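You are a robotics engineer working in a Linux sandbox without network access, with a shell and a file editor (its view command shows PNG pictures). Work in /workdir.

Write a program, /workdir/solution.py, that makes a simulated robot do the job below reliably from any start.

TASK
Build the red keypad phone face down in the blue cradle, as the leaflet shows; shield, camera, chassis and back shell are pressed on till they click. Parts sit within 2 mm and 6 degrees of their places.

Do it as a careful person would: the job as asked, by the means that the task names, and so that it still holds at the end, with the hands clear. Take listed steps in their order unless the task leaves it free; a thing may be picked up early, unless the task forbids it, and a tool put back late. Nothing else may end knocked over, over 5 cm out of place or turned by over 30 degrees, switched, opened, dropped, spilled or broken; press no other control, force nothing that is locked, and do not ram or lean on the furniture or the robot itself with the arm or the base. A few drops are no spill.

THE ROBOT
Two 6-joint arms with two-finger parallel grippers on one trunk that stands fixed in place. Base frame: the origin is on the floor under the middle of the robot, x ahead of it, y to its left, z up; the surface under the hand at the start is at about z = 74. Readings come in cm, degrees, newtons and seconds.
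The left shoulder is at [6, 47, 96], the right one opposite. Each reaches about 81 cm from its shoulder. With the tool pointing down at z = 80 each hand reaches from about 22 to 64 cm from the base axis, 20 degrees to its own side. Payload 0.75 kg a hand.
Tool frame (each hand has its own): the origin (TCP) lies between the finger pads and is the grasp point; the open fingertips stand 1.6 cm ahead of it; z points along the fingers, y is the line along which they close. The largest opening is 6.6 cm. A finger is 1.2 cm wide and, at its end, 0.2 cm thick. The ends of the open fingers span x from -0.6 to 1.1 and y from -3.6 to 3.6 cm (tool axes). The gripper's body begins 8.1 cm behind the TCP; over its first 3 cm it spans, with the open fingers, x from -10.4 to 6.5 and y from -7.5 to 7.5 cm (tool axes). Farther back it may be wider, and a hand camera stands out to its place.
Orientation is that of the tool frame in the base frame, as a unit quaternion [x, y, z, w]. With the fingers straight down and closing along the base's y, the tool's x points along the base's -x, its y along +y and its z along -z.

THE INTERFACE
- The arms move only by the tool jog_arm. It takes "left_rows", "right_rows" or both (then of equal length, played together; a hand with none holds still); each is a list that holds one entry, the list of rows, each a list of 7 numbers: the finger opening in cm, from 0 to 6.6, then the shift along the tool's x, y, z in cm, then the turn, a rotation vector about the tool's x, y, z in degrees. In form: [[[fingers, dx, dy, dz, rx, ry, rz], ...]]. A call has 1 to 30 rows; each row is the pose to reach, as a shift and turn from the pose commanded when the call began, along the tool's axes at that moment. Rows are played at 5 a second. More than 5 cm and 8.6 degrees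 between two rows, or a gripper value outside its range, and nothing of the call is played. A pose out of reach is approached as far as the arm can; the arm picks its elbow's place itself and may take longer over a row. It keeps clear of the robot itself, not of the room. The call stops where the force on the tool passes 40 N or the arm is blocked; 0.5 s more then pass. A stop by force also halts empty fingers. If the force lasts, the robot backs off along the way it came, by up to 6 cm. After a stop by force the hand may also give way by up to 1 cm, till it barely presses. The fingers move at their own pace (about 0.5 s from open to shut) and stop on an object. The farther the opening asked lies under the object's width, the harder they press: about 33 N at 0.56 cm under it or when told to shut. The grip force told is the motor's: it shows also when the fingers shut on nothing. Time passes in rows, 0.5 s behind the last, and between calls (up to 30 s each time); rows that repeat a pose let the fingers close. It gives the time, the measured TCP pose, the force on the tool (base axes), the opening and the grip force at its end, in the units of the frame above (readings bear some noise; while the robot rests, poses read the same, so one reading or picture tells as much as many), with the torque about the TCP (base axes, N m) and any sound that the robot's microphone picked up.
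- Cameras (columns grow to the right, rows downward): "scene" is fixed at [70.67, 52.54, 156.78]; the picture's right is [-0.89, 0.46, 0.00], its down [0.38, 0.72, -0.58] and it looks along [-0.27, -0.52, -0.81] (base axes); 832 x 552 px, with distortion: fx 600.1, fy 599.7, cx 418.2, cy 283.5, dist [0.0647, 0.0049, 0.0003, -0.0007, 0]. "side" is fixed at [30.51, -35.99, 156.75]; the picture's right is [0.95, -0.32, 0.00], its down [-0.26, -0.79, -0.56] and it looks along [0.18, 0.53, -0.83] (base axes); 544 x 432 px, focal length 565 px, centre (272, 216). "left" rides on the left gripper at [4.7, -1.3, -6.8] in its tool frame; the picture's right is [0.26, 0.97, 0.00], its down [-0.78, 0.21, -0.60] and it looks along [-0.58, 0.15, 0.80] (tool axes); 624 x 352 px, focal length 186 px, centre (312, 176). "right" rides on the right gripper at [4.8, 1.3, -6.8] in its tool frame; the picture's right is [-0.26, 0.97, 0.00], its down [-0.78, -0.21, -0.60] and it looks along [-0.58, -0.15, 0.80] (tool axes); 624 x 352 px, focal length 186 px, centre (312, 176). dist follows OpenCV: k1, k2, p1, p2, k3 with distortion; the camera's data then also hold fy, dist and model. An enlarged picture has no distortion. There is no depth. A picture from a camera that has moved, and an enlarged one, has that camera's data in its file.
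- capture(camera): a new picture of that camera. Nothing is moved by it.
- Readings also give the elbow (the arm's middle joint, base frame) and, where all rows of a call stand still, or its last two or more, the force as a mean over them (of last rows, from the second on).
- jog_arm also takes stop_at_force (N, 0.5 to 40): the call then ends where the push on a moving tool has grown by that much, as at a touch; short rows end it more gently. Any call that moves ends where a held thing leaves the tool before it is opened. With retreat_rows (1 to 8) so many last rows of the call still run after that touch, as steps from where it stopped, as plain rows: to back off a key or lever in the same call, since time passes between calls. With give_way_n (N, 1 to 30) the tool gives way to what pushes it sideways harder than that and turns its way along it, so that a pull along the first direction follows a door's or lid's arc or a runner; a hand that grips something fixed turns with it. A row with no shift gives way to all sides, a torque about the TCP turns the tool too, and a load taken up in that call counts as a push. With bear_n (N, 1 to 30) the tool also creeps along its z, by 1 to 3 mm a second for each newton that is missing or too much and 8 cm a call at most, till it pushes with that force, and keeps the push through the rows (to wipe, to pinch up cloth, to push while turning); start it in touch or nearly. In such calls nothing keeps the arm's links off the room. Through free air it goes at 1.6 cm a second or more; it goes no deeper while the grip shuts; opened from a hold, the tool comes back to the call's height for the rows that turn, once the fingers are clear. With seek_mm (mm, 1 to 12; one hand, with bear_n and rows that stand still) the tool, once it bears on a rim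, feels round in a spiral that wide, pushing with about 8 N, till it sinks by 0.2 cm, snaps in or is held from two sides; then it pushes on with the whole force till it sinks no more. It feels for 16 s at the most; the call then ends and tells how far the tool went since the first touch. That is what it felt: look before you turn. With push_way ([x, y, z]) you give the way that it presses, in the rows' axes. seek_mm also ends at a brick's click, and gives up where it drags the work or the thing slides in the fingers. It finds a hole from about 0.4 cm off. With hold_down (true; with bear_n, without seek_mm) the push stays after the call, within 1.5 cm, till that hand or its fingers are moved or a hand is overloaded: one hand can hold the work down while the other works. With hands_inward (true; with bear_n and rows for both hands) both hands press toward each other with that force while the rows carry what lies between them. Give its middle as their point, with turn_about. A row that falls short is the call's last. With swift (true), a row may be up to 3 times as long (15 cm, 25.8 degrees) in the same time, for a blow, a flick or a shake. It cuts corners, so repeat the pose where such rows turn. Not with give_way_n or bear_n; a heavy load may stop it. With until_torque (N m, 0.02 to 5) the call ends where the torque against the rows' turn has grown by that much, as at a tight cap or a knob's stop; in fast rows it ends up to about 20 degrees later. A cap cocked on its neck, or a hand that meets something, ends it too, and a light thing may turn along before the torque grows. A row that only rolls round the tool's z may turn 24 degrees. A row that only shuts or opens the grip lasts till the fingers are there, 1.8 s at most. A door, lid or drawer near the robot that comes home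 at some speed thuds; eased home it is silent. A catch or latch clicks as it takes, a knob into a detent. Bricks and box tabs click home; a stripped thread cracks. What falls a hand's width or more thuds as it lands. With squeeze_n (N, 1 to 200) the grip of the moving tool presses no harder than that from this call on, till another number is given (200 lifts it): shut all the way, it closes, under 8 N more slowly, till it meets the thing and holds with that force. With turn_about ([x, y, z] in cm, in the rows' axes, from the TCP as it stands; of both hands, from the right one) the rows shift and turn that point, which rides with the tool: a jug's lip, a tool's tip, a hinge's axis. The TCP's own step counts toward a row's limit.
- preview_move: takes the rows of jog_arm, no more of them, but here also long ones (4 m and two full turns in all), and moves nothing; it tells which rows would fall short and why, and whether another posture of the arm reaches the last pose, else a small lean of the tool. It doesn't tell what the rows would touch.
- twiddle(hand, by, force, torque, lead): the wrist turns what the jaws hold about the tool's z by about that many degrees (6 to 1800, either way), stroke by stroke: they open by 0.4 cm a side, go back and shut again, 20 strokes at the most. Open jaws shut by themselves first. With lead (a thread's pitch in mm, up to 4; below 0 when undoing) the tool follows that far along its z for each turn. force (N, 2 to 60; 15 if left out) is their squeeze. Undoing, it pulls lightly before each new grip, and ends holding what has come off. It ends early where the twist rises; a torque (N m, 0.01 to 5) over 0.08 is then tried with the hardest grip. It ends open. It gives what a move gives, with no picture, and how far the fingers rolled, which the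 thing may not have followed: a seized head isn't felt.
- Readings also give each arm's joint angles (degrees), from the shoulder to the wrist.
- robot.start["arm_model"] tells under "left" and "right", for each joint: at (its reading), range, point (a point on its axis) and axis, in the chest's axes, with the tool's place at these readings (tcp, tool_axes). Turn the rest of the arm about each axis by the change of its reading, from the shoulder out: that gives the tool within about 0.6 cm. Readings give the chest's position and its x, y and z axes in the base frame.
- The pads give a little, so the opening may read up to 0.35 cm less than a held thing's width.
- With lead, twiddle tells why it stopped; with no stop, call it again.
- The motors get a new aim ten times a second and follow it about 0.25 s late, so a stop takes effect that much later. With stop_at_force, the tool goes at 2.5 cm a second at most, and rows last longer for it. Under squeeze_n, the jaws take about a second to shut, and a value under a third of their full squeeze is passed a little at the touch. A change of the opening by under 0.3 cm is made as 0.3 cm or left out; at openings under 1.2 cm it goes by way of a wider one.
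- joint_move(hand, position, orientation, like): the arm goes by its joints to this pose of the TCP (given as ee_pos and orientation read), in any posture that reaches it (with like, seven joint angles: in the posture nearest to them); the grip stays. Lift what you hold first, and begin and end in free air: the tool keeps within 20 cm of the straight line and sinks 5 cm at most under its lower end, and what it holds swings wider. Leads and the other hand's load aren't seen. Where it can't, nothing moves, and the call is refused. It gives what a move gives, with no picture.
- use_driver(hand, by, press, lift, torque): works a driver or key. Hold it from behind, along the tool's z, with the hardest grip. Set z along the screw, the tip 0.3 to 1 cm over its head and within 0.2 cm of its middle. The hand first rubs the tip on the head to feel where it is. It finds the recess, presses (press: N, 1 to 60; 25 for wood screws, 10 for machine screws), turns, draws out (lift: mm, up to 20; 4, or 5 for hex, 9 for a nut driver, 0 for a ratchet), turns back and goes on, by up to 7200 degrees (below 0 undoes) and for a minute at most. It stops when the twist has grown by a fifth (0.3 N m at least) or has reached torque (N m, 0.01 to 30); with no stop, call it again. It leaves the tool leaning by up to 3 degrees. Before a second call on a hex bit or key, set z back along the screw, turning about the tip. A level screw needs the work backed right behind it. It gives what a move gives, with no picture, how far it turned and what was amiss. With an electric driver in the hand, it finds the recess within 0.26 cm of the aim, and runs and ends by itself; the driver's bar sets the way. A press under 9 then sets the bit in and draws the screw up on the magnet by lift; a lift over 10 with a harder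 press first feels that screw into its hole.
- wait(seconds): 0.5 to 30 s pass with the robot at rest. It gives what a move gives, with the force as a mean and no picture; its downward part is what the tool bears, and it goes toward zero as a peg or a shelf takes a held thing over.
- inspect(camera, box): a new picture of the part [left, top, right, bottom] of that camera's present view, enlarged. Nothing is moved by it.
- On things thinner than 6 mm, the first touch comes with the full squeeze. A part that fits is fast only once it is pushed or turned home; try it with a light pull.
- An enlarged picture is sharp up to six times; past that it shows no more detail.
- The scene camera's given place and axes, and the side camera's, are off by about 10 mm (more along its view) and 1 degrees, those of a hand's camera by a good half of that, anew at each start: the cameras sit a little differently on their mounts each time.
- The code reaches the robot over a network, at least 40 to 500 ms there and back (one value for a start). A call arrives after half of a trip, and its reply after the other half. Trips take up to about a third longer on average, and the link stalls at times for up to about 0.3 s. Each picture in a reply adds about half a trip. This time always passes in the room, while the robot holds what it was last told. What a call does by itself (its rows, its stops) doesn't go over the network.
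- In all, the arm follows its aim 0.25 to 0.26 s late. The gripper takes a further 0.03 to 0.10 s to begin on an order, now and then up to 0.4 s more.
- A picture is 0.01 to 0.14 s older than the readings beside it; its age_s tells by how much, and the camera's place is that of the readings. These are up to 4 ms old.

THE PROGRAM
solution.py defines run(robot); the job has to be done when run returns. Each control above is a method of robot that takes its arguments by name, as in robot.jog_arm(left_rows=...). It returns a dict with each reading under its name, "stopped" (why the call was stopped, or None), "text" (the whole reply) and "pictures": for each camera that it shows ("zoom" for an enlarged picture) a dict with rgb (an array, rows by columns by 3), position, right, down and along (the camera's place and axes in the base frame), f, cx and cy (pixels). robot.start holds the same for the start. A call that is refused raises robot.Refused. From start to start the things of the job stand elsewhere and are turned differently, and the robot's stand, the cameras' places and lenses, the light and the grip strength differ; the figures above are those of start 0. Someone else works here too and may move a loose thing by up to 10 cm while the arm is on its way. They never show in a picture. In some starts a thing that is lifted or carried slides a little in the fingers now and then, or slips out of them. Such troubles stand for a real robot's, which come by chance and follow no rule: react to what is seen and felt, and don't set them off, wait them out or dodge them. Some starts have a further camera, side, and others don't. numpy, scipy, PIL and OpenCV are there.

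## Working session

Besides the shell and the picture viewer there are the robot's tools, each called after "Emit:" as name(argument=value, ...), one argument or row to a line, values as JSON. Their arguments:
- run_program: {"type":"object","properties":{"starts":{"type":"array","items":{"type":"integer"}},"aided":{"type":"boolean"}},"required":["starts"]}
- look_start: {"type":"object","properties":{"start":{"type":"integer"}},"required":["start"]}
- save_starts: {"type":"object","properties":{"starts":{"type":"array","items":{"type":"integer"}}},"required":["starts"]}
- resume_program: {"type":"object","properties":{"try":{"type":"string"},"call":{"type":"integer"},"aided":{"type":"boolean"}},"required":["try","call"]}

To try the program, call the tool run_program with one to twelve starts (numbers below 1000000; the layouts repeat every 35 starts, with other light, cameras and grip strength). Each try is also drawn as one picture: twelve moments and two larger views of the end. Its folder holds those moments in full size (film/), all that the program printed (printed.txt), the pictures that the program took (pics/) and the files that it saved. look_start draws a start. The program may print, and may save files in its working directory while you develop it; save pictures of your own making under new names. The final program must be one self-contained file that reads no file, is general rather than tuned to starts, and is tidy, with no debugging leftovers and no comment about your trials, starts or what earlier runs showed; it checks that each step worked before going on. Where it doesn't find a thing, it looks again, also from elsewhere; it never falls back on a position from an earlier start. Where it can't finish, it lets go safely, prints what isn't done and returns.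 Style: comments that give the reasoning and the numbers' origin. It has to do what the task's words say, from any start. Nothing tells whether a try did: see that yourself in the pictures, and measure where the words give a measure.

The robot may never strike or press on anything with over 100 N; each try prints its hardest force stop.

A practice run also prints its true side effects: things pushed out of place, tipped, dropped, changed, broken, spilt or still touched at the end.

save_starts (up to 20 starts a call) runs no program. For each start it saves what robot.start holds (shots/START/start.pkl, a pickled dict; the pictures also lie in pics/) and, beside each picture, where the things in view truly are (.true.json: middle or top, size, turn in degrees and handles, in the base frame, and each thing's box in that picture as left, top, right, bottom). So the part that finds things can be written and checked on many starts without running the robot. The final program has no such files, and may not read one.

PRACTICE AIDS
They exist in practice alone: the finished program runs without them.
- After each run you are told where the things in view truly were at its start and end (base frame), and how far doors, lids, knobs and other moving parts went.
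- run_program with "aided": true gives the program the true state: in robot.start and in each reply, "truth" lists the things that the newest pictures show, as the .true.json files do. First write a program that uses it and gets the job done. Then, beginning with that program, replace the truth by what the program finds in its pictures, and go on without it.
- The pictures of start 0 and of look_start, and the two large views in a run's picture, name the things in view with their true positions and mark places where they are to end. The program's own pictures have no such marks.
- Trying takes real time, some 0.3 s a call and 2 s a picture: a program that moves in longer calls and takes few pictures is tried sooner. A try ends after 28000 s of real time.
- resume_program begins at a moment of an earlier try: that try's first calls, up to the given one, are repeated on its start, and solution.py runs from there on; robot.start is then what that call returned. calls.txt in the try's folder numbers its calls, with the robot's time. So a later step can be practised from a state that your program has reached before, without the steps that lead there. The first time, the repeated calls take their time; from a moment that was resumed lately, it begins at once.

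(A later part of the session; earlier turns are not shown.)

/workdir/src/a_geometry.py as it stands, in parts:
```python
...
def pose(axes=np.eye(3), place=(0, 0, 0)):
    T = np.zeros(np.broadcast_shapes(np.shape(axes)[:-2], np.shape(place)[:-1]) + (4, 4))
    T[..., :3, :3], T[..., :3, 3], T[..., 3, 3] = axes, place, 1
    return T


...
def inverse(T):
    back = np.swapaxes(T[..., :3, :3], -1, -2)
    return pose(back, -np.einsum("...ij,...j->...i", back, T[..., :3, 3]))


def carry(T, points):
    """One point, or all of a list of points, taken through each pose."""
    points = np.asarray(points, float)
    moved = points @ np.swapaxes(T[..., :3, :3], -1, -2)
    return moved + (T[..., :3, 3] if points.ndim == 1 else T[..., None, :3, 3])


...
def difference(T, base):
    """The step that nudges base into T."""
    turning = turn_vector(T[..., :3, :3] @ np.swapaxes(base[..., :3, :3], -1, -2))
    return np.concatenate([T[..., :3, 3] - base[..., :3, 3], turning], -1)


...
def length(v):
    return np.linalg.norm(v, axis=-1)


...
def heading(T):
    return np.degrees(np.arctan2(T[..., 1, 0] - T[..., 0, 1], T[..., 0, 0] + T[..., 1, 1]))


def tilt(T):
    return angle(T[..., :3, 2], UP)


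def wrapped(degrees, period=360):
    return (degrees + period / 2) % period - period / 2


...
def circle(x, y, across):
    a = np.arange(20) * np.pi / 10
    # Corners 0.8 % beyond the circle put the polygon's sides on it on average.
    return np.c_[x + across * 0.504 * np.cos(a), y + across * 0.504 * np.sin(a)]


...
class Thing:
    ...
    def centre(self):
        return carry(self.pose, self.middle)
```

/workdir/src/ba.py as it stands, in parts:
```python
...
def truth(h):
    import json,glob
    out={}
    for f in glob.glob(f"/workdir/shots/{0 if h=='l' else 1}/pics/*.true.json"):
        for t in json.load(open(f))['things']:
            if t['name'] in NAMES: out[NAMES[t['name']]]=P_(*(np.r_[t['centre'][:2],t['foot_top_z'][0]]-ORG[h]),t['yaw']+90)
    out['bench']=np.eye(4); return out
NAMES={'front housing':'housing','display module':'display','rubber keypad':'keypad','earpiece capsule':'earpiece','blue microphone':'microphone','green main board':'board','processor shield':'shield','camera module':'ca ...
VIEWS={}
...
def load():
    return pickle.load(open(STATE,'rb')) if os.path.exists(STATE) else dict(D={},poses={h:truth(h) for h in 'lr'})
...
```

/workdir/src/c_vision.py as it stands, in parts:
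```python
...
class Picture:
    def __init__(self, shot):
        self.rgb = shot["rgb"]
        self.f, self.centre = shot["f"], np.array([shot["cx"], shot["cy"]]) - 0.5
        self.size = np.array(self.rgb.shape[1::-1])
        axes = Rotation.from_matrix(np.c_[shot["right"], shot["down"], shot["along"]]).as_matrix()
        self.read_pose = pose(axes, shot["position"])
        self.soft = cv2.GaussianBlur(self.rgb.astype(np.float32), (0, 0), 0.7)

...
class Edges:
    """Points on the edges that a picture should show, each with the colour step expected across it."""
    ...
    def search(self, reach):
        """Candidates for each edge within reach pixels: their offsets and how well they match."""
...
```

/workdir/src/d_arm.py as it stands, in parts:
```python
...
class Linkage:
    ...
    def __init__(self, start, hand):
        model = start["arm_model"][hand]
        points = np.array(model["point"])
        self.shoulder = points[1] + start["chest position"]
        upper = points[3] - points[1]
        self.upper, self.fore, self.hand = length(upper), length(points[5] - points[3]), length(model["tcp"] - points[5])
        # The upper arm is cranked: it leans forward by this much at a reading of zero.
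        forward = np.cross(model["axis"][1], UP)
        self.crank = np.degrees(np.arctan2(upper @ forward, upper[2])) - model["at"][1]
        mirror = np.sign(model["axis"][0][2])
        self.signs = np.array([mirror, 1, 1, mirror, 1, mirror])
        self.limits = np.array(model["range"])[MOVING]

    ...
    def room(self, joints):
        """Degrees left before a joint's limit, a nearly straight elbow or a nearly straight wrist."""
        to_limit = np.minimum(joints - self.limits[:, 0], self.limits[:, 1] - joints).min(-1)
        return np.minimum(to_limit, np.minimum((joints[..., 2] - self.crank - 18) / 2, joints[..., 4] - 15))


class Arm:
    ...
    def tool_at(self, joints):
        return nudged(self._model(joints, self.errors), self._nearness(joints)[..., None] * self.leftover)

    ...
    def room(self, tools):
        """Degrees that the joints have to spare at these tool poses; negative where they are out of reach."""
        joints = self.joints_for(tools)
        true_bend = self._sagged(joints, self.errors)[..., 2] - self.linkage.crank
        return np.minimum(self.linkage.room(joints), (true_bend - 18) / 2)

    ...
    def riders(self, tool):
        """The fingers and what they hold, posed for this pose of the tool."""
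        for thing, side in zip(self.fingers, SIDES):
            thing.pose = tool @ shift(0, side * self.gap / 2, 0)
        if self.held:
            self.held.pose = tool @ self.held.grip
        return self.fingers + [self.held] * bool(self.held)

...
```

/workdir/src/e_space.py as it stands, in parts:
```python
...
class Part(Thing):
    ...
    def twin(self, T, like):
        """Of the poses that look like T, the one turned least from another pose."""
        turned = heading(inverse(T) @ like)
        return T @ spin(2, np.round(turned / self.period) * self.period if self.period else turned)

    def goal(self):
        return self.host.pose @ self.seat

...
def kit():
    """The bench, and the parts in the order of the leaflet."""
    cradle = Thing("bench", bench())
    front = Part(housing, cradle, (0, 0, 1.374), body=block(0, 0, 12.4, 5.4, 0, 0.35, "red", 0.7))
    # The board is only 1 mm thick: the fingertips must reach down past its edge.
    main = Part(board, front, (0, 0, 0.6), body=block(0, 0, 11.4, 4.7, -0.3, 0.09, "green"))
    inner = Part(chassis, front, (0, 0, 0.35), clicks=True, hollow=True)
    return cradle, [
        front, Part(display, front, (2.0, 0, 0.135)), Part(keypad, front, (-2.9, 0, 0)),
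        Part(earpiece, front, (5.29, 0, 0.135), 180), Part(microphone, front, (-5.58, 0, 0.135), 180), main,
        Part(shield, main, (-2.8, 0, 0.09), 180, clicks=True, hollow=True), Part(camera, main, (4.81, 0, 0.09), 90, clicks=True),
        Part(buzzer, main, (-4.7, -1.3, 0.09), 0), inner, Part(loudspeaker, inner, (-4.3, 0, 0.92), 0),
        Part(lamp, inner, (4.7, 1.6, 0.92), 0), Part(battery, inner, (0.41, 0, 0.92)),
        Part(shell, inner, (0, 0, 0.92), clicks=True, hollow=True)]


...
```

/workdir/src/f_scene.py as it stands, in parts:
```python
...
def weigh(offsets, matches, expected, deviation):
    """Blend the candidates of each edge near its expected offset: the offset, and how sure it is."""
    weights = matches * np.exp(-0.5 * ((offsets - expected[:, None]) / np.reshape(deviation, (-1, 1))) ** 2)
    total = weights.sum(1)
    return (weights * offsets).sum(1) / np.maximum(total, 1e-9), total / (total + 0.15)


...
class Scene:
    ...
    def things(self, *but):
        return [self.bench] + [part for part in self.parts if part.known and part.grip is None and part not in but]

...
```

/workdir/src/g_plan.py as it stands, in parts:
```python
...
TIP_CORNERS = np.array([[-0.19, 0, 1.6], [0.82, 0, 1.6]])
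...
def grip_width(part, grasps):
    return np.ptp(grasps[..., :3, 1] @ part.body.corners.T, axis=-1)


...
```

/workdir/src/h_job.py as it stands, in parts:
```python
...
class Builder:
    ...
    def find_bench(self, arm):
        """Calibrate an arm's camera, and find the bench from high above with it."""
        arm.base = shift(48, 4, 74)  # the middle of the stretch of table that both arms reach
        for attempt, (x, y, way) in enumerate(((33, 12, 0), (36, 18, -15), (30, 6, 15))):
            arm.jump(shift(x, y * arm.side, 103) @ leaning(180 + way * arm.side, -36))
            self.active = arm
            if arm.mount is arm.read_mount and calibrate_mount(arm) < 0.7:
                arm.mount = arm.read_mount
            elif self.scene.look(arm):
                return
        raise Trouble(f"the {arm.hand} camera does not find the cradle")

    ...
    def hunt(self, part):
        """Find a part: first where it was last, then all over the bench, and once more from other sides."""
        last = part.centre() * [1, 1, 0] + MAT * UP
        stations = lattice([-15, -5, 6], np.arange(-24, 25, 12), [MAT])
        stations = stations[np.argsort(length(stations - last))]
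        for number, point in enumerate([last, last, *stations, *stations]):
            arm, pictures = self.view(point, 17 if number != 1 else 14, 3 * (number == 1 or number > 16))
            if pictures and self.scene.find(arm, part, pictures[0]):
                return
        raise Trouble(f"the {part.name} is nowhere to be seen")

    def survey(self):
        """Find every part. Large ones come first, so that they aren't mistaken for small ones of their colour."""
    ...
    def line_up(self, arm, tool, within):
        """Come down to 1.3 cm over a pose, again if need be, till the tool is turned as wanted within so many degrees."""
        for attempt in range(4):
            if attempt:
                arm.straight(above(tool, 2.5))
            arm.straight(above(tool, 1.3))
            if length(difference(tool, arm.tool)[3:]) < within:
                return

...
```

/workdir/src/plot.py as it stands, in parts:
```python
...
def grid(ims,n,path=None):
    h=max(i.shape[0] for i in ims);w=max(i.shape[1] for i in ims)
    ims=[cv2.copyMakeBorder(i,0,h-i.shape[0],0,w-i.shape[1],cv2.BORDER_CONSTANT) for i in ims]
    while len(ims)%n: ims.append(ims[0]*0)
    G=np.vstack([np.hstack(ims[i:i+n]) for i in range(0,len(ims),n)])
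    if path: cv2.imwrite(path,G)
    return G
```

```bash
cd /workdir/src; df -h /workdir | tail -1; ls ../runs/009_start0/pics | head -5; head -5 ../runs/009_start0/calls.txt; cat > dev.py <<'E'
# dev wrapper: logging, overlays, snapshots, resume
import os
os.environ['OPENBLAS_NUM_THREADS']='1'; os.environ['OMP_NUM_THREADS']='1'
import sys,time,pickle,traceback,functools,json,glob,re
import h_job,f_scene,d_arm,g_plan
from h_job import *
cv2.setNumThreads(1)
np.set_printoptions(precision=2,suppress=True,linewidth=220)
NAMES={'front housing':'housing','display module':'display','rubber keypad':'keypad','earpiece capsule':'earpiece','blue microphone':'microphone','green main board':'board','processor shield':'shield','camera module':'camera','brass buzzer motor':'buzzer','grey chassis':'chassis','round loudspeaker':'loudspeaker','white torch lamp':'lamp','yellow battery':'battery','red back shell':'shell'}
class G: f=None; calls=0; t=0; n=0; B=None; depth=0; truth={}; stops=[]
def log(*a):
    if G.f: print(f'[{G.calls} {G.t:.0f}]'+' '*G.depth,*a,file=G.f,flush=True)
def fmt(T): return f'({T[0,3]:.2f} {T[1,3]:.2f} {T[2,3]:.2f} h{heading(T):.1f} t{tilt(T):.1f})'
class Proxy:
    def __init__(s,r): s._r=r; s.start=r.start; s.Refused=r.Refused
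    def __getattr__(s,n):
        f=getattr(s._r,n)
        def g(**k):
            r=f(**k); G.calls+=1; G.t=r.get('t',G.t)
            if r.get('stopped'): log('STOPPED',r['stopped']); G.stops.append(G.calls)
            extra=[l for l in r['text'].split('\n') if not re.match(r'(t:|left_|right_|chest|left joints|right joints|truth)',l)] if n not in('capture','inspect') else []
            if extra: log('TEXT',' | '.join(extra)[:400])
            for t in r.get('truth') or []:
                if isinstance(t,dict) and t.get('name') in NAMES: G.truth[NAMES[t['name']]]=t
            return r
        return g
def state(B):
    return dict(parts=[(p.pose,p.grip,p.spread,p.known) for p in B.scene.parts],active=B.active and B.active.hand,
        fitted=[p.name for p in B.fitted],clicked=[p.name for p in B.clicked],
        arms=[{**{k:v for k,v in vars(a).items() if k not in('robot','fingers','held','reply','whole')},'held':a.held and a.held.name} for a in B.arms])
def restore(B,st):
    P={p.name:p for p in B.scene.parts}
    for p,s in zip(B.scene.parts,st['parts']): p.pose,p.grip,p.spread,p.known=s
    for a,s in zip(B.arms,st['arms']): vars(a).update(s); a.held=P.get(s['held'])
    B.active=next((a for a in B.arms if a.hand==st['active']),None); B.fitted={P[n] for n in st['fitted']}; B.clicked={P[n] for n in st['clicked']}
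def overlay(S,arm,pic,tool):
    tool=tool@inverse(arm.tool)@arm.tool_at(pic.joints); things=S.things()+arm.riders(tool)
    E=Edges(pic,tool@arm.mount,things,range(len(things)),spacing=5); im=(255*(pic.rgb[...,::-1]/255.)**0.7).astype(np.uint8).copy()
    if len(E.thing):
        off,m=E.search(3); w=weigh(off,m,np.zeros(len(m)),1.2)[1]
        for p,x in zip(E.pixel,w): cv2.circle(im,tuple(int(16*v) for v in p),12,(0,255,0) if x>.5 else (255,0,255),-1,cv2.LINE_AA,4)
    return im
def pack(p):
    return dict(png=cv2.imencode('.jpg',p.rgb,[cv2.IMWRITE_JPEG_QUALITY,98,cv2.IMWRITE_JPEG_SAMPLING_FACTOR,cv2.IMWRITE_JPEG_SAMPLING_FACTOR_444])[1],f=p.f,centre=p.centre,read_pose=p.read_pose,joints=p.joints)
def unpack(d):
    T=d['read_pose']; p=Picture(dict(rgb=cv2.imdecode(d['png'],1),f=d['f'],cx=d['centre'][0]+.5,cy=d['centre'][1]+.5,right=T[:3,0],down=T[:3,1],along=T[:3,2],position=T[:3,3])); p.joints=d['joints']; return p
def wrap(cls,name,before=None,after=None,indent=True):
    f=getattr(cls,name)
    @functools.wraps(f)
    def g(*a,**k):
        c=before(*a,**k) if before else None; G.depth+=indent
        try: r=f(*a,**k)
        finally: G.depth-=indent
        if after: after(c,r,*a,**k)
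        return r
    setattr(cls,name,g)
def install():
    def fit_b(S,arm,pics,tool,doubt,*a): return state(G.B),arm.held and arm.held.grip
    def fit_a(c,r,S,arm,pics,tool,doubt,*a):
        G.n+=1; near=[p for p in S.parts if p in S.shares and length(p.centre()-r[:3,3])<7]
        log(f'fit#{G.n} {arm.hand[0]} agr{S.agreement:.2f} inn',difference(r,arm.tool),' '.join(f'{p.name[:5]}{S.shares[p]:.2f}' for p in near),*(('grip',difference(arm.held.grip,c[1])) if arm.held else ()))
        im=np.hstack([overlay(S,arm,p,r) for p in pics]); arm.riders(r)
        cv2.imwrite(f'look/{G.n:03}.jpg',cv2.putText(im,str(G.n),(4,16),0,.55,(0,255,255)),[cv2.IMWRITE_JPEG_QUALITY,88])
        pickle.dump(dict(state=c[0],hand=arm.hand,pics=[pack(p) for p in pics],tool=tool,doubt=doubt,out=r),open(f'look/{G.n:03}.pkl','wb'))
    wrap(Scene,'fit',fit_b,fit_a)
    def rest_a(c,r,bd,part,spot,relief):
        log('resting',part.name,spot,' '.join(f'{v:.2f}{fmt(T)}' for v,T,_ in r[:3]))
        G.n+=1; pickle.dump(dict(state=state(G.B),hand=G.B.active.hand,pics=[pack(bd.picture)],part=part.name,spot=spot),open(f'look/{G.n:03}r.pkl','wb'))
    wrap(Backdrop,'resting',None,rest_a)
    wrap(Scene,'find',None,lambda c,r,S,arm,p,w,*a: log('find',p.name,r,fmt(p.pose)))
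    wrap(Scene,'refind',lambda S,a,p,*x: log('refind',p.name))
    wrap(h_job,'calibrate_mount',None,lambda c,r,arm: log('mount',round(r,2),difference(arm.mount,arm.read_mount)))
    wrap(Builder,'hunt',lambda B,p: log('hunt',p.name))
    def pick_b(B,arm,p,g):
        t=p.pose@g; log('PICK',p.name,fmt(p.pose),arm.hand,f'lean{180-tilt(t):.0f} camlow{t[2,0]<0} room{float(arm.room(t)):.1f} tip',carry(g,TIP),f'z{carry(g,TIP_CORNERS)[:,2].min():.2f} w{grip_width(p,g):.2f}')
    wrap(Builder,'pick',pick_b,lambda c,r,B,arm,p,g: log('picked',r,'gap',arm.gap,*(('vs plan',difference(inverse(p.grip),g)) if arm.held else ())))
    def put_a(c,r,B,arm,p,place,precise): log('put done',r,p.known,fmt(p.pose),'off',difference(p.pose,p.twin(place(),p.pose)))
    wrap(Builder,'put',lambda B,arm,p,place,precise: log('PUT',p.name,fmt(place()),precise,f'room{float(arm.room(place()@inverse(p.grip))):.1f}'),put_a)
    wrap(Builder,'press',lambda B,p: log('PRESS',p.name),lambda c,r,B,p: log('pressed',p in B.clicked,'off',difference(p.pose,p.twin(p.goal(),p.pose))))
    wrap(Arm,'edge',lambda a,pt,goal,*x: goal-carry(a.tool,pt),lambda c,r,a,pt,goal,*x: log('edge want',c,'miss',carry(a.tool,pt)-goal,'F',a.reply[a.hand+'_ft_force']))
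    wrap(Arm,'straight',None,lambda c,r,a,T,*x,**k: log('straight miss',difference(a.tool,T),'band',a.band-BAND_MIDDLE))
    wrap(Arm,'grip',None,lambda c,r,a,o,*x,**k: log('grip',round(float(o),2),'gap',a.gap,'force',a.reply[a.hand+'_grasp_force']))
    def part_b(B,p):
        log('=====',p.name); pickle.dump(state(B),open(f'state_{G.calls}.pkl','wb'))
    wrap(Builder,'fit',part_b)
def main(robot,script,resume=None):
    os.makedirs('look',exist_ok=True); G.f=open('log.txt','w'); install(); t0=time.time()
    if resume: robot.start['arm_model']=robot.start.get('arm_model') or pickle.load(open('/workdir/shots/0/start.pkl','rb'))['arm_model']
    if resume and 'left' not in (robot.start.get('pictures') or {}): robot.start['pictures']=pickle.load(open('/workdir/shots/0/start.pkl','rb'))['pictures']
    B=G.B=Builder(Proxy(robot))
    if resume:
        restore(B,pickle.load(open(resume,'rb'))); G.calls=int(re.findall(r'state_(\d+)',resume)[0])
    try: script(B)
    except Exception: print(traceback.format_exc()[-900:]); log(traceback.format_exc())
    pickle.dump(state(B),open(f'state_{G.calls}.pkl','wb'))
    print(f'calls {G.calls} t {G.t:.0f} real {time.time()-t0:.0f} cpu {time.process_time():.0f} stops {G.stops} fitted {len(B.fitted)}')
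def layout_truth(s):
    T={}
    for f in glob.glob(f'/workdir/shots/{s%35}/pics/*.true.json'):
        for t in json.load(open(f))['things']:
            if t['name'] in NAMES: T[NAMES[t['name']]]=t
    h=T['housing']['centre']; o=np.array([min((46.5,51.5),key=lambda v:abs(v+6.5-h[0])),min((12,7,2,-3),key=lambda v:abs(v+10-h[1])),74])
    return T,o
def compare(B):
    T,o=layout_truth(int(re.findall(r'start(\d+)',os.getcwd())[0])); bad=[]
    for p in B.scene.parts:
        if p.name not in T: continue
        t=T[p.name]; d=p.centre()-(np.array(t['centre'])-o); dy=wrapped(heading(p.pose)-t['yaw']-90,p.period) if p.period else 0
        line=f"{p.name} {p.known} d{d} yaw{dy:.0f} tilt{tilt(p.pose):.0f}/{t['tilt']}"; log(line)
        if not p.known or length(d)>.2 or abs(tilt(p.pose)-t['tilt'])>4 or abs(dy)>3: bad.append(line)
    print('survey:',bad or 'ok')
E
cat > ../solution.py <<'E'
import sys; sys.path.insert(0,'/workdir/src')
import dev
def script(B):
    try: B.survey()
    finally: dev.compare(B)
def run(robot): dev.main(robot,script)
E
cat > /workdir/src/sheet.py <<'E'
import sys,cv2; sys.path.insert(0,'/workdir/src')
from plot import grid
import glob,numpy as np
d=glob.glob(f'/workdir/runs/{sys.argv[1]}')[0]; half=[a for a in sys.argv[2:] if a in('z','w')]
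ims=[cv2.imread(f'{d}/look/{int(n):03}.jpg') for n in sys.argv[2:] if n not in('z','w')]
if half: ims=[cv2.putText(i[:,-624:].copy() if half[0]=='z' else i[:,:624].copy(),n,(4,40),0,.55,(0,255,255)) for i,n in zip(ims,[a for a in sys.argv[2:] if a not in half])]
grid(ims,2 if half else 1,'/workdir/v/a.png')
E
```

```text
/dev/vda        252G  2.1G   80G   3% /
000_left.json
000_left.png
000_right.json
000_right.png
000_scene.json
1 2.2 s joint_move
2 3.2 s jog_arm
3 5.9 s joint_move
4 7.0 s jog_arm
5 8.2 s jog_arm
```

Emit:
run_program(
  starts=[0],
)

```text
start 0: the program ran to its end; ended at 113 s after 61 calls; force stops 0; side effects: none; picture: runs/014_start0/film.png
truly, at the start (base frame, cm): front housing middle [53.0, 22.0, 75.6], turned -90.0 degrees; display module middle [40.3, 38.5, 75.3], turned -90.0 degrees; rubber keypad middle [40.5, 22.0, 75.4], turned -90.0 degrees; earpiece capsule middle [44.2, 27.2, 74.6], turned -84.0 degrees; blue microphone middle [39.7, -5.8, 74.6], turned -101.0 degrees; green main board middle [53.0, 2.0, 75.3], turned -90.0 degrees; brass buzzer motor middle [44.9, 3.8, 74.6], turned -85.0 degrees; round loudspeaker middle [49.7, 37.2, 74.7], turned -84.0 degrees; white torch lamp middle [39.9, 31.5, 74.7], turned -92.0 degrees; yellow battery middle [40.3, -12.4, 75.4], turned -86.0 degrees; processor shield middle [40.5, -1.3, 75.3], turned -90.0 degrees; camera module middle [54.1, -15.0, 74.9], turned -112.0 degrees; grey chassis middle [53.0, 31.0, 75.7], turned -90.0 degrees; red back shell middle [53.0, -7.0, 75.5], turned -90.0 degrees; stage clip middle [40.3, -26.0, 75.8], turned -90.0 degrees; microscope column middle [57.0, -24.8, 83.3], turned -90.0 degrees
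truly, at the end (base frame, cm): front housing middle [53.0, 22.0, 75.6], turned -90.0 degrees; display module middle [40.3, 38.5, 75.3], turned -90.0 degrees; rubber keypad middle [40.5, 22.0, 75.4], turned -90.0 degrees; earpiece capsule middle [44.2, 27.2, 74.6], turned -84.0 degrees; blue microphone middle [39.7, -5.8, 74.6], turned -101.0 degrees; green main board middle [53.0, 2.0, 75.3], turned -90.0 degrees; brass buzzer motor middle [44.9, 3.8, 74.6], turned -85.0 degrees; round loudspeaker middle [49.7, 37.2, 74.7], turned -84.0 degrees; white torch lamp middle [39.9, 31.5, 74.7], turned -92.0 degrees; yellow battery middle [40.3, -12.4, 75.4], turned -86.0 degrees; processor shield middle [40.5, -1.3, 75.3], turned -90.0 degrees; camera module middle [54.1, -15.0, 74.9], turned -112.0 degrees; grey chassis middle [53.0, 31.0, 75.7], turned -90.0 degrees; red back shell middle [53.0, -7.0, 75.5], turned -90.0 degrees; teal back cover middle [43.8, 65.5, 76.3], turned -90.0 degrees; smartphone frame middle [43.8, 65.5, 76.0], turned -90.0 degrees
survey: ['housing False d[0. 0. 0.] yaw0 tilt0/0', 'display False d[0.2  0.3  0.01] yaw0 tilt0/0', 'keypad False d[ 0.    0.   -0.02] yaw0 tilt0/0', 'earpiece False d[-3.7   5.55  0.7 ] yaw-6 tilt0/0', 'microphone False d[ 0.8  -0.65  0.69] yaw11 tilt0/0', 'board False d[0.01 0.   0.02] yaw0 tilt0/0', 'shield False d[ 0.   -0.05 -0.02] yaw0 tilt0/0', 'camera False d[-3.05  0.75  0.69] yaw22 tilt0/0', 'buzzer False d[-4.4  -0.05  0.66] yaw0 tilt0/0', 'chassis False d[ 0.    0.   -0.04] yaw0 tilt0/0', 'loudspeaker False d[1.3  1.6  0.65] yaw0 tilt0/0', 'lamp False d[ 0.6  -3.45  0.67] yaw0 tilt0/0', 'battery False d[ 0.2   0.2  -0.04] yaw-4 tilt0/0', 'shell False d[ 0.    0.   -0.02] yaw0 tilt0/0']
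Traceback (most recent call last):
  File "/workdir/src/dev.py", line 93, in main
    try: script(B)
         ~~~~~~^^^
  File "solution.py", line 4, in script
    try: B.survey()
         ~~~~~~~~^^
  File "/workdir/src/h_job.py", line 92, in survey
    self.hunt(part)
    ~~~~~~~~~^^^^^^
  File "/workdir/src/dev.py", line 52, in g
    try: r=f(*a,**k)
           ~^^^^^^^^
  File "/workdir/src/h_job.py", line 80, in hunt
    raise Trouble(f"the {part.name} is nowhere to be seen")
a_geometry.Trouble: the shell is nowhere to be seen

calls 61 t 112 real 145 cpu 37 stops [] fitted 0
```

```bash
cd /workdir; wc -l src/*.py; ls runs
```

```text
   206 src/a_geometry.py
   185 src/b_models.py
   100 src/ba.py
    49 src/boot.py
   172 src/c_vision.py
   260 src/d_arm.py
   111 src/dev.py
   131 src/e_space.py
   293 src/f_scene.py
    37 src/fb.py
   211 src/g_plan.py
   284 src/h_job.py
    73 src/kin.py
    25 src/plot.py
     7 src/sheet.py
    11 src/show.py
  2155 total
003_start0
004_start3
005_start0
006_start0
006_start2
006_start4
007_start0
008_start0
008_start2
008_start4
009_start0
009_start1
010_start0
011_start0
012_start0
013_start0
013_start1
013_start2
014_start0
```

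```bash
cd /workdir; cat src/a_geometry.py src/c_vision.py
```

```text
import cv2
import numpy as np
from scipy.spatial.transform import Rotation

# ---------------------------------------------------------------- geometry
# Lengths are in cm and angles in degrees. Poses are 4 x 4 matrices; most helpers also take stacks of them.

UP = np.array([0.0, 0.0, 1.0])
DICE = np.random.default_rng(0)


class Trouble(Exception):
    """A step can't be done; the text says why."""


def pose(axes=np.eye(3), place=(0, 0, 0)):
    T = np.zeros(np.broadcast_shapes(np.shape(axes)[:-2], np.shape(place)[:-1]) + (4, 4))
    T[..., :3, :3], T[..., :3, 3], T[..., 3, 3] = axes, place, 1
    return T


def vector(x, y, z):
    return np.stack(np.broadcast_arrays(x, y, z), -1).astype(float)


def shift(x, y, z):
    return pose(place=vector(x, y, z))


def spin(axis, degrees):
    """A turn about the x, y or z axis (0, 1, 2)."""
    T = pose(place=np.zeros(np.shape(degrees) + (3,)))
    i, j = (axis + 1) % 3, (axis + 2) % 3
    T[..., i, i] = T[..., j, j] = np.cos(np.radians(degrees))
    T[..., j, i] = np.sin(np.radians(degrees))
    T[..., i, j] = -T[..., j, i]
    return T


def inverse(T):
    back = np.swapaxes(T[..., :3, :3], -1, -2)
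    return pose(back, -np.einsum("...ij,...j->...i", back, T[..., :3, 3]))


def carry(T, points):
    """One point, or all of a list of points, taken through each pose."""
    points = np.asarray(points, float)
    moved = points @ np.swapaxes(T[..., :3, :3], -1, -2)
    return moved + (T[..., :3, 3] if points.ndim == 1 else T[..., None, :3, 3])


def turn(vectors):
    """The rotation matrices of rotation vectors."""
    vectors = np.asarray(vectors, float)
    return Rotation.from_rotvec(vectors.reshape(-1, 3), degrees=True).as_matrix().reshape(vectors.shape + (3,))


def turn_vector(R):
    return Rotation.from_matrix(R.reshape(-1, 3, 3)).as_rotvec(degrees=True).reshape(R.shape[:-1])


def nudged(T, step, about=None):
    """T shifted by step[:3] and turned by step[3:] about a point (its origin if none), in outer axes."""
    step = np.asarray(step, float)
    about = T[..., :3, 3] if about is None else about
    R = turn(step[..., 3:])
    return pose(R @ T[..., :3, :3], about + np.einsum("...ij,...j->...i", R, T[..., :3, 3] - about) + step[..., :3])


def difference(T, base):
    """The step that nudges base into T."""
    turning = turn_vector(T[..., :3, :3] @ np.swapaxes(base[..., :3, :3], -1, -2))
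    return np.concatenate([T[..., :3, 3] - base[..., :3, 3], turning], -1)


def spread(*deviations):
    """The covariance of independent errors."""
    return np.diag(np.square(np.hstack(deviations).astype(float)))


def lattice(*axes):
    """All combinations of the values, one to a row."""
    return np.stack(np.meshgrid(*axes, indexing="ij"), -1).reshape(-1, len(axes))


def climb(score, middle, covariance, rounds=6, draws=300):
    """Find a high point of score by drawing candidates and narrowing down on the best tenth each round."""
    for _ in range(rounds):
        trials = DICE.multivariate_normal(middle, covariance, draws, method="eigh")
        trials[0] = middle
        values = score(trials)
        best = np.argsort(-values)[:draws // 10]
        middle = trials[best[:draws // 30]].mean(0)
        covariance = 0.1 * covariance + np.cov(trials[best].T)
    return trials[best[0]], values[best[0]]


def length(v):
    return np.linalg.norm(v, axis=-1)


def unit(v):
    v = np.asarray(v, float)
    return v / np.maximum(length(v), 1e-12)[..., None]


def angle(a, b):
    return np.degrees(np.arccos(np.clip(np.sum(unit(a) * unit(b), -1), -1, 1)))


def heading(T):
    return np.degrees(np.arctan2(T[..., 1, 0] - T[..., 0, 1], T[..., 0, 0] + T[..., 1, 1]))


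def tilt(T):
    return angle(T[..., :3, 2], UP)


def wrapped(degrees, period=360):
    return (degrees + period / 2) % period - period / 2


class Solid:
    """A convex body between two polygons with matching corners (anticlockwise seen from above)."""

    def __init__(self, low, high, paint, flat=False, trust=1.0):
        low, high = np.asarray(low, float), np.asarray(high, float)
        n = len(low)
        self.paint, self.flat, self.trust = paint, flat, trust
        self.corners = np.vstack([low, high])
        self.middle = self.corners.mean(0)
        self.radius = length(self.corners - self.middle).max()
        ring = np.arange(n)
        after, before = (ring + 1) % n, (ring - 1) % n
        sides = unit(np.cross(high[after] - low, high - low[after]))
        ends = [unit(np.cross(p - p.mean(0), p[after] - p.mean(0)).sum(0)) for p in (low, high)]
        self.normals = np.vstack([sides, *ends])
        spots = np.vstack([(low + high[after]) / 2, low.mean(0), high.mean(0)])
        self.normals *= np.sign(np.sum(self.normals * (spots - self.middle), 1))[:, None]
        self.offsets = (self.corners @ self.normals.T).max(0)
        # An edge is two corners and its two faces; a flat marking has only its upper outline.
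        self.edges = np.c_[ring + n, after + n, ring, np.full(n, n + 1)]
        if not flat:
            self.edges = np.vstack([self.edges, np.c_[ring, after, ring, np.full(n, n)],
                                    np.c_[ring, ring + n, ring, before]])

    def pierce(self, origin, rays):
        """For rays from one point: how far each goes till it enters (inf if it misses), and through which face."""
        rate = rays @ self.normals.T
        with np.errstate(divide="ignore", invalid="ignore"):
            reach = (self.offsets - self.normals @ origin) / rate
        entries = np.where(rate < 0, reach, -np.inf)
        face = entries.argmax(1)
        entry = entries[np.arange(len(rays)), face]
        leave = np.where(rate >= 0, reach, np.inf).min(1)
        return np.where((entry < leave) & (entry > 0), entry, np.inf), face

    def clearance(self, points):
        """How far the points lie outside (negative inside); somewhat too little near corners."""
        return (points @ self.normals.T - self.offsets).max(-1)


def oblong(x, y, long, wide, corner=0.0):
    """The outline of a rectangle with its middle at x, y and, if wanted, round corners."""
    outline = []
    for k, (sx, sy) in enumerate(((1, 1), (-1, 1), (-1, -1), (1, -1))):
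        for a in np.radians(90 * k + (np.linspace(0, 90, 6) if corner else np.zeros(1))):
            outline.append([x + sx * (long / 2 - corner) + corner * np.cos(a),
                            y + sy * (wide / 2 - corner) + corner * np.sin(a)])
    return np.array(outline)


def circle(x, y, across):
    a = np.arange(20) * np.pi / 10
    # Corners 0.8 % beyond the circle put the polygon's sides on it on average.
    return np.c_[x + across * 0.504 * np.cos(a), y + across * 0.504 * np.sin(a)]


def prism(outline, bottom, top, paint, upper=None, **more):
    upper = outline if upper is None else upper
    return Solid(np.c_[outline, np.full(len(outline), bottom)], np.c_[upper, np.full(len(upper), top)], paint, **more)


def marking(outline, height, paint, **more):
    return prism(outline, height, height + 0.003, paint, flat=True, **more)


class Thing:
    """Solids that move together; pose is in the frame of the scene, which is the cradle's."""

    def __init__(self, name, solids, at=None):
        self.name, self.solids = name, solids
        self.pose = np.eye(4) if at is None else at
        self.corners = np.vstack([s.corners for s in solids])
        self.low, self.high = self.corners.min(0), self.corners.max(0)
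        self.middle, self.size = (self.low + self.high) / 2, self.high - self.low
        self.middles = np.array([s.middle for s in solids])
        self.radii = np.array([s.radius for s in solids])
        self.ends = np.vstack([s.corners[s.edges[:, :2]] for s in solids])
        self.edge_normals = np.vstack([s.normals[s.edges[:, 2:]] for s in solids])
        self.edge_solid = np.concatenate([np.full(len(s.edges), k) for k, s in enumerate(solids)])
        # Facets of a round wall meet at 18 degrees: such edges show only as the outline.
        self.smooth = np.sum(self.edge_normals[:, 0] * self.edge_normals[:, 1], 1) > 0.9

    def centre(self):
        return carry(self.pose, self.middle)
from a_geometry import *
from b_models import *

# ------------------------------------------------------------------ vision


def tones(rgb):
    """Log colours as (brightness, two tints). Exposure and colour cast only add a constant to them,
    and shade changes mainly the first; the tints, which are steadier, count 2.5 times."""
    mix = np.array([[1 / 3, 1 / 3, 1 / 3], [1.25, 0, -1.25], [-0.72, 1.44, -0.72]], np.float32)
    return np.log(np.asarray(rgb, np.float32) + 12) @ mix.T


PAINT_NAMES = list(PAINTS)
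PAINT_TONES = tones([PAINTS[name][0] for name in PAINT_NAMES])
PAINT_SLACK = np.array([PAINTS[name][1] for name in PAINT_NAMES])


def shaded(paints, upward):
    """Expected tones of painted faces: the light comes from above, so walls look about 0.65 as bright."""
    expected = PAINT_TONES[paints]
    expected[..., 0] += 0.42 * (np.clip(upward, -0.5, 1) - 1)
    return expected


class Picture:
    def __init__(self, shot):
        self.rgb = shot["rgb"]
        self.f, self.centre = shot["f"], np.array([shot["cx"], shot["cy"]]) - 0.5
        self.size = np.array(self.rgb.shape[1::-1])
        axes = Rotation.from_matrix(np.c_[shot["right"], shot["down"], shot["along"]]).as_matrix()
        self.read_pose = pose(axes, shot["position"])
        self.soft = cv2.GaussianBlur(self.rgb.astype(np.float32), (0, 0), 0.7)

    def pixels(self, points):
        """Where points, given in the camera's frame, show."""
        return self.centre + self.f * points[..., :2] / np.maximum(points[..., 2:], 1e-3)

    def rays(self, pixels):
        return np.c_[(pixels - self.centre) / self.f, np.ones(len(pixels))]

    def inside(self, pixels, border=0):
        return np.all((pixels >= border) & (pixels <= self.size - 1 - border), -1)

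    def colours(self, pixels):
        pixels = pixels.astype(np.float32)
        if not pixels.size:
            return np.zeros(pixels.shape[:-1] + (3,), np.float32)
        return cv2.remap(self.soft, pixels[..., 0], pixels[..., 1], cv2.INTER_LINEAR, borderMode=cv2.BORDER_REPLICATE)


class Hits:
    """What rays from the camera meet first: depth, thing, solid, paint and the face's normal."""

    def __init__(self, things, camera, rays):
        n = len(rays)
        self.depth, self.normal = np.full(n, np.inf), np.tile(UP, (n, 1))
        self.thing, self.solid = np.full(n, -1), np.full(n, -1)
        self.paint = np.full(n, PAINT_NAMES.index("table"))
        directions = unit(rays)
        for k, thing in enumerate(things):
            view = inverse(thing.pose) @ camera
            eye, R = view[:3, 3], view[:3, :3]
            middles = (thing.middles - eye) @ R
            # A ray can only hit a solid whose bounding sphere it meets.
            near = (directions @ middles.T) ** 2 >= np.sum(middles ** 2, 1) - thing.radii ** 2
            for j in np.flatnonzero(near.any(0)):
                solid, which = thing.solids[j], np.flatnonzero(near[:, j])
                depth, face = solid.pierce(eye, rays[which] @ R.T)
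                first = depth < self.depth[which]
                which = which[first]
                self.depth[which], self.thing[which], self.solid[which] = depth[first], k, j
                self.paint[which] = PAINT_NAMES.index(solid.paint)
                self.normal[which] = solid.normals[face[first]] @ thing.pose[:3, :3].T
        self.tones = shaded(self.paint, self.normal[:, 2])


class Edges:
    """Points on the edges that a picture should show, each with the colour step expected across it."""

    def __init__(self, picture, camera, things, used, spacing=6.0, most=500):
        self.picture = picture
        found = [self._spread(things[k], k, camera, spacing, most) for k in used]
        self.thing, self.edge, self.solid, self.along, self.point, self.way = map(np.concatenate, zip(*found))
        self.project(camera, things)
        n = len(self.thing)
        sides = np.vstack([self.pixel + side * self.across for side in (-1.3, 1.3, -3.0, 3.0)])
        hits = Hits(things, camera, picture.rays(sides))
        depth, tone = hits.depth.reshape(4, n), hits.tones.reshape(4, n, 3)
        own = ((hits.thing.reshape(4, n) == self.thing) & (hits.solid.reshape(4, n) == self.solid))[:2]
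        margin = 0.05 + 6 * self.seen[:, 2] / picture.f
        in_view = own.any(0) & (depth[:2].min(0) > self.seen[:, 2] - margin)
        self.step = tone[1] - tone[0]
        self.slack = PAINT_SLACK[hits.paint].reshape(4, n)[:2].max(0)
        # Next to another edge the step is smeared: there it counts less.
        crowded = length(tone[2] - tone[0]) + length(tone[3] - tone[1])
        trust = np.array([things[k].solids[j].trust for k, j in zip(self.thing, self.solid)])
        self.weight = trust * np.clip(length(self.step), 0, 1) * np.where(crowded > 0.5 * length(self.step), 0.3, 1)
        self.keep(in_view & (length(self.step) > 0.2) & (trust > 0))

    def _spread(self, thing, k, camera, spacing, most):
        picture, view = self.picture, inverse(camera) @ thing.pose
        ends = carry(view, thing.ends)
        facing = np.einsum("efi,ei->ef", thing.edge_normals @ view[:3, :3].T, ends[:, 0]) < 0
        shown = np.where(thing.smooth, facing[:, 0] != facing[:, 1], facing.any(1))
        # Cut each edge to the picture's four borders.
        lo, hi = (4 - picture.centre) / picture.f, (picture.size - 5 - picture.centre) / picture.f
        inward = ends @ np.array([[1, 0, -lo[0]], [-1, 0, hi[0]], [0, 1, -lo[1]], [0, -1, hi[1]]]).T
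        a, b = inward[:, 0], inward[:, 1]
        cut = a / np.where(a == b, 1e-9, a - b)
        first, last = np.where(a < 0, cut, 0).max(1), np.where(b < 0, cut, 1).min(1)
        shown &= (first < last) & ~((a < 0) & (b < 0)).any(1)
        span = ends[:, 1] - ends[:, 0]
        pixels = length(picture.pixels(ends[:, 0] + last[:, None] * span)
                        - picture.pixels(ends[:, 0] + first[:, None] * span)) * shown
        total = np.cumsum(pixels)
        # Small things get closer points, so that their short edges have some.
        spacing = max(min(spacing, max(total[-1] / 120, 2.0)), total[-1] / most)
        marks = np.arange(spacing / 2, total[-1], spacing)
        edge = np.searchsorted(total, marks)
        along = last[edge] - (last - first)[edge] * (total[edge] - marks) / pixels[edge]
        way = thing.ends[edge, 1] - thing.ends[edge, 0]
        return np.full(len(edge), k), edge, thing.edge_solid[edge], along, \
            thing.ends[edge, 0] + along[:, None] * way, unit(way)

    def keep(self, which):
        for name, value in vars(self).items():
            if isinstance(value, np.ndarray):
                setattr(self, name, value[which])

    def project(self, camera, things):
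        poses = np.array([thing.pose for thing in things])[self.thing]
        self.world = np.einsum("nij,nj->ni", poses[:, :3, :3], self.point) + poses[:, :3, 3]
        self.seen = carry(inverse(camera), self.world)
        self.pixel = self.picture.pixels(self.seen)
        way = np.einsum("nij,nj->ni", poses[:, :3, :3], self.way) @ camera[:3, :3]
        tangent = unit(self.picture.pixels(self.seen + 0.01 * way) - self.pixel)
        self.across = np.c_[tangent[:, 1], -tangent[:, 0]]
        # Pixels that the edge moves across itself for 1 cm of the point's motion along each scene axis.
        depth = self.seen[:, 2:]
        gain = np.c_[self.across, -np.sum(self.across * self.seen[:, :2], 1, keepdims=True) / depth]
        self.gain = (gain * self.picture.f / depth) @ camera[:3, :3].T

    def leverage(self, about):
        """Pixels across for a nudge (cm and degrees) of the points about a place."""
        return np.c_[self.gain, np.cross(self.world - about, self.gain) * np.pi / 180]

    def likeness(self, step):
        """1 where a colour step is the expected one, 0 where it is absent or another one."""
        expected = np.broadcast_to(self.step[:, None], step.shape).copy()
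        slack = self.slack[:, None]
        expected[..., 0] = np.clip(step[..., 0], expected[..., 0] - slack, expected[..., 0] + slack)
        power = np.maximum(np.sum(expected ** 2, -1), 0.04)
        share = np.sum(step * expected, -1) / power
        aside = np.sum((step - share[..., None] * expected) ** 2, -1) / power
        return np.clip(1.8 * share, 0, 1) * np.clip(2.6 - share, 0.15, 1) * np.exp(-3 * aside)

    def search(self, reach):
        """Candidates for each edge within reach pixels: their offsets and how well they match."""
        offsets = np.arange(-reach - 2, reach + 3)
        line = self.pixel[:, None] + offsets[:, None] * self.across[:, None]
        tangent = np.c_[-self.across[:, 1], self.across[:, 0]][:, None]
        colour = sum(self.picture.colours(line + t * tangent) for t in (-1.2, 0, 1.2)) / 3
        tone = tones(colour)
        match = self.likeness(tone[:, 4:] - tone[:, :-4])
        slope = length(colour[:, 2:] - colour[:, :-2])
        before, here, after = slope[:, :-2], slope[:, 1:-1], slope[:, 2:]
        peak = (here >= before) & (here > after) & self.picture.inside(line[:, 2:-2], 2)
        fine = np.clip((after - before) / (2 * np.maximum(2 * here - before - after, 1e-3)), -0.5, 0.5)
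        match = match * peak * np.clip(here / 8, 0, 1)
        best = np.argsort(-match, 1)[:, :4]
        return np.take_along_axis(offsets[2:-2] + fine, best, 1), np.take_along_axis(match, best, 1)
```

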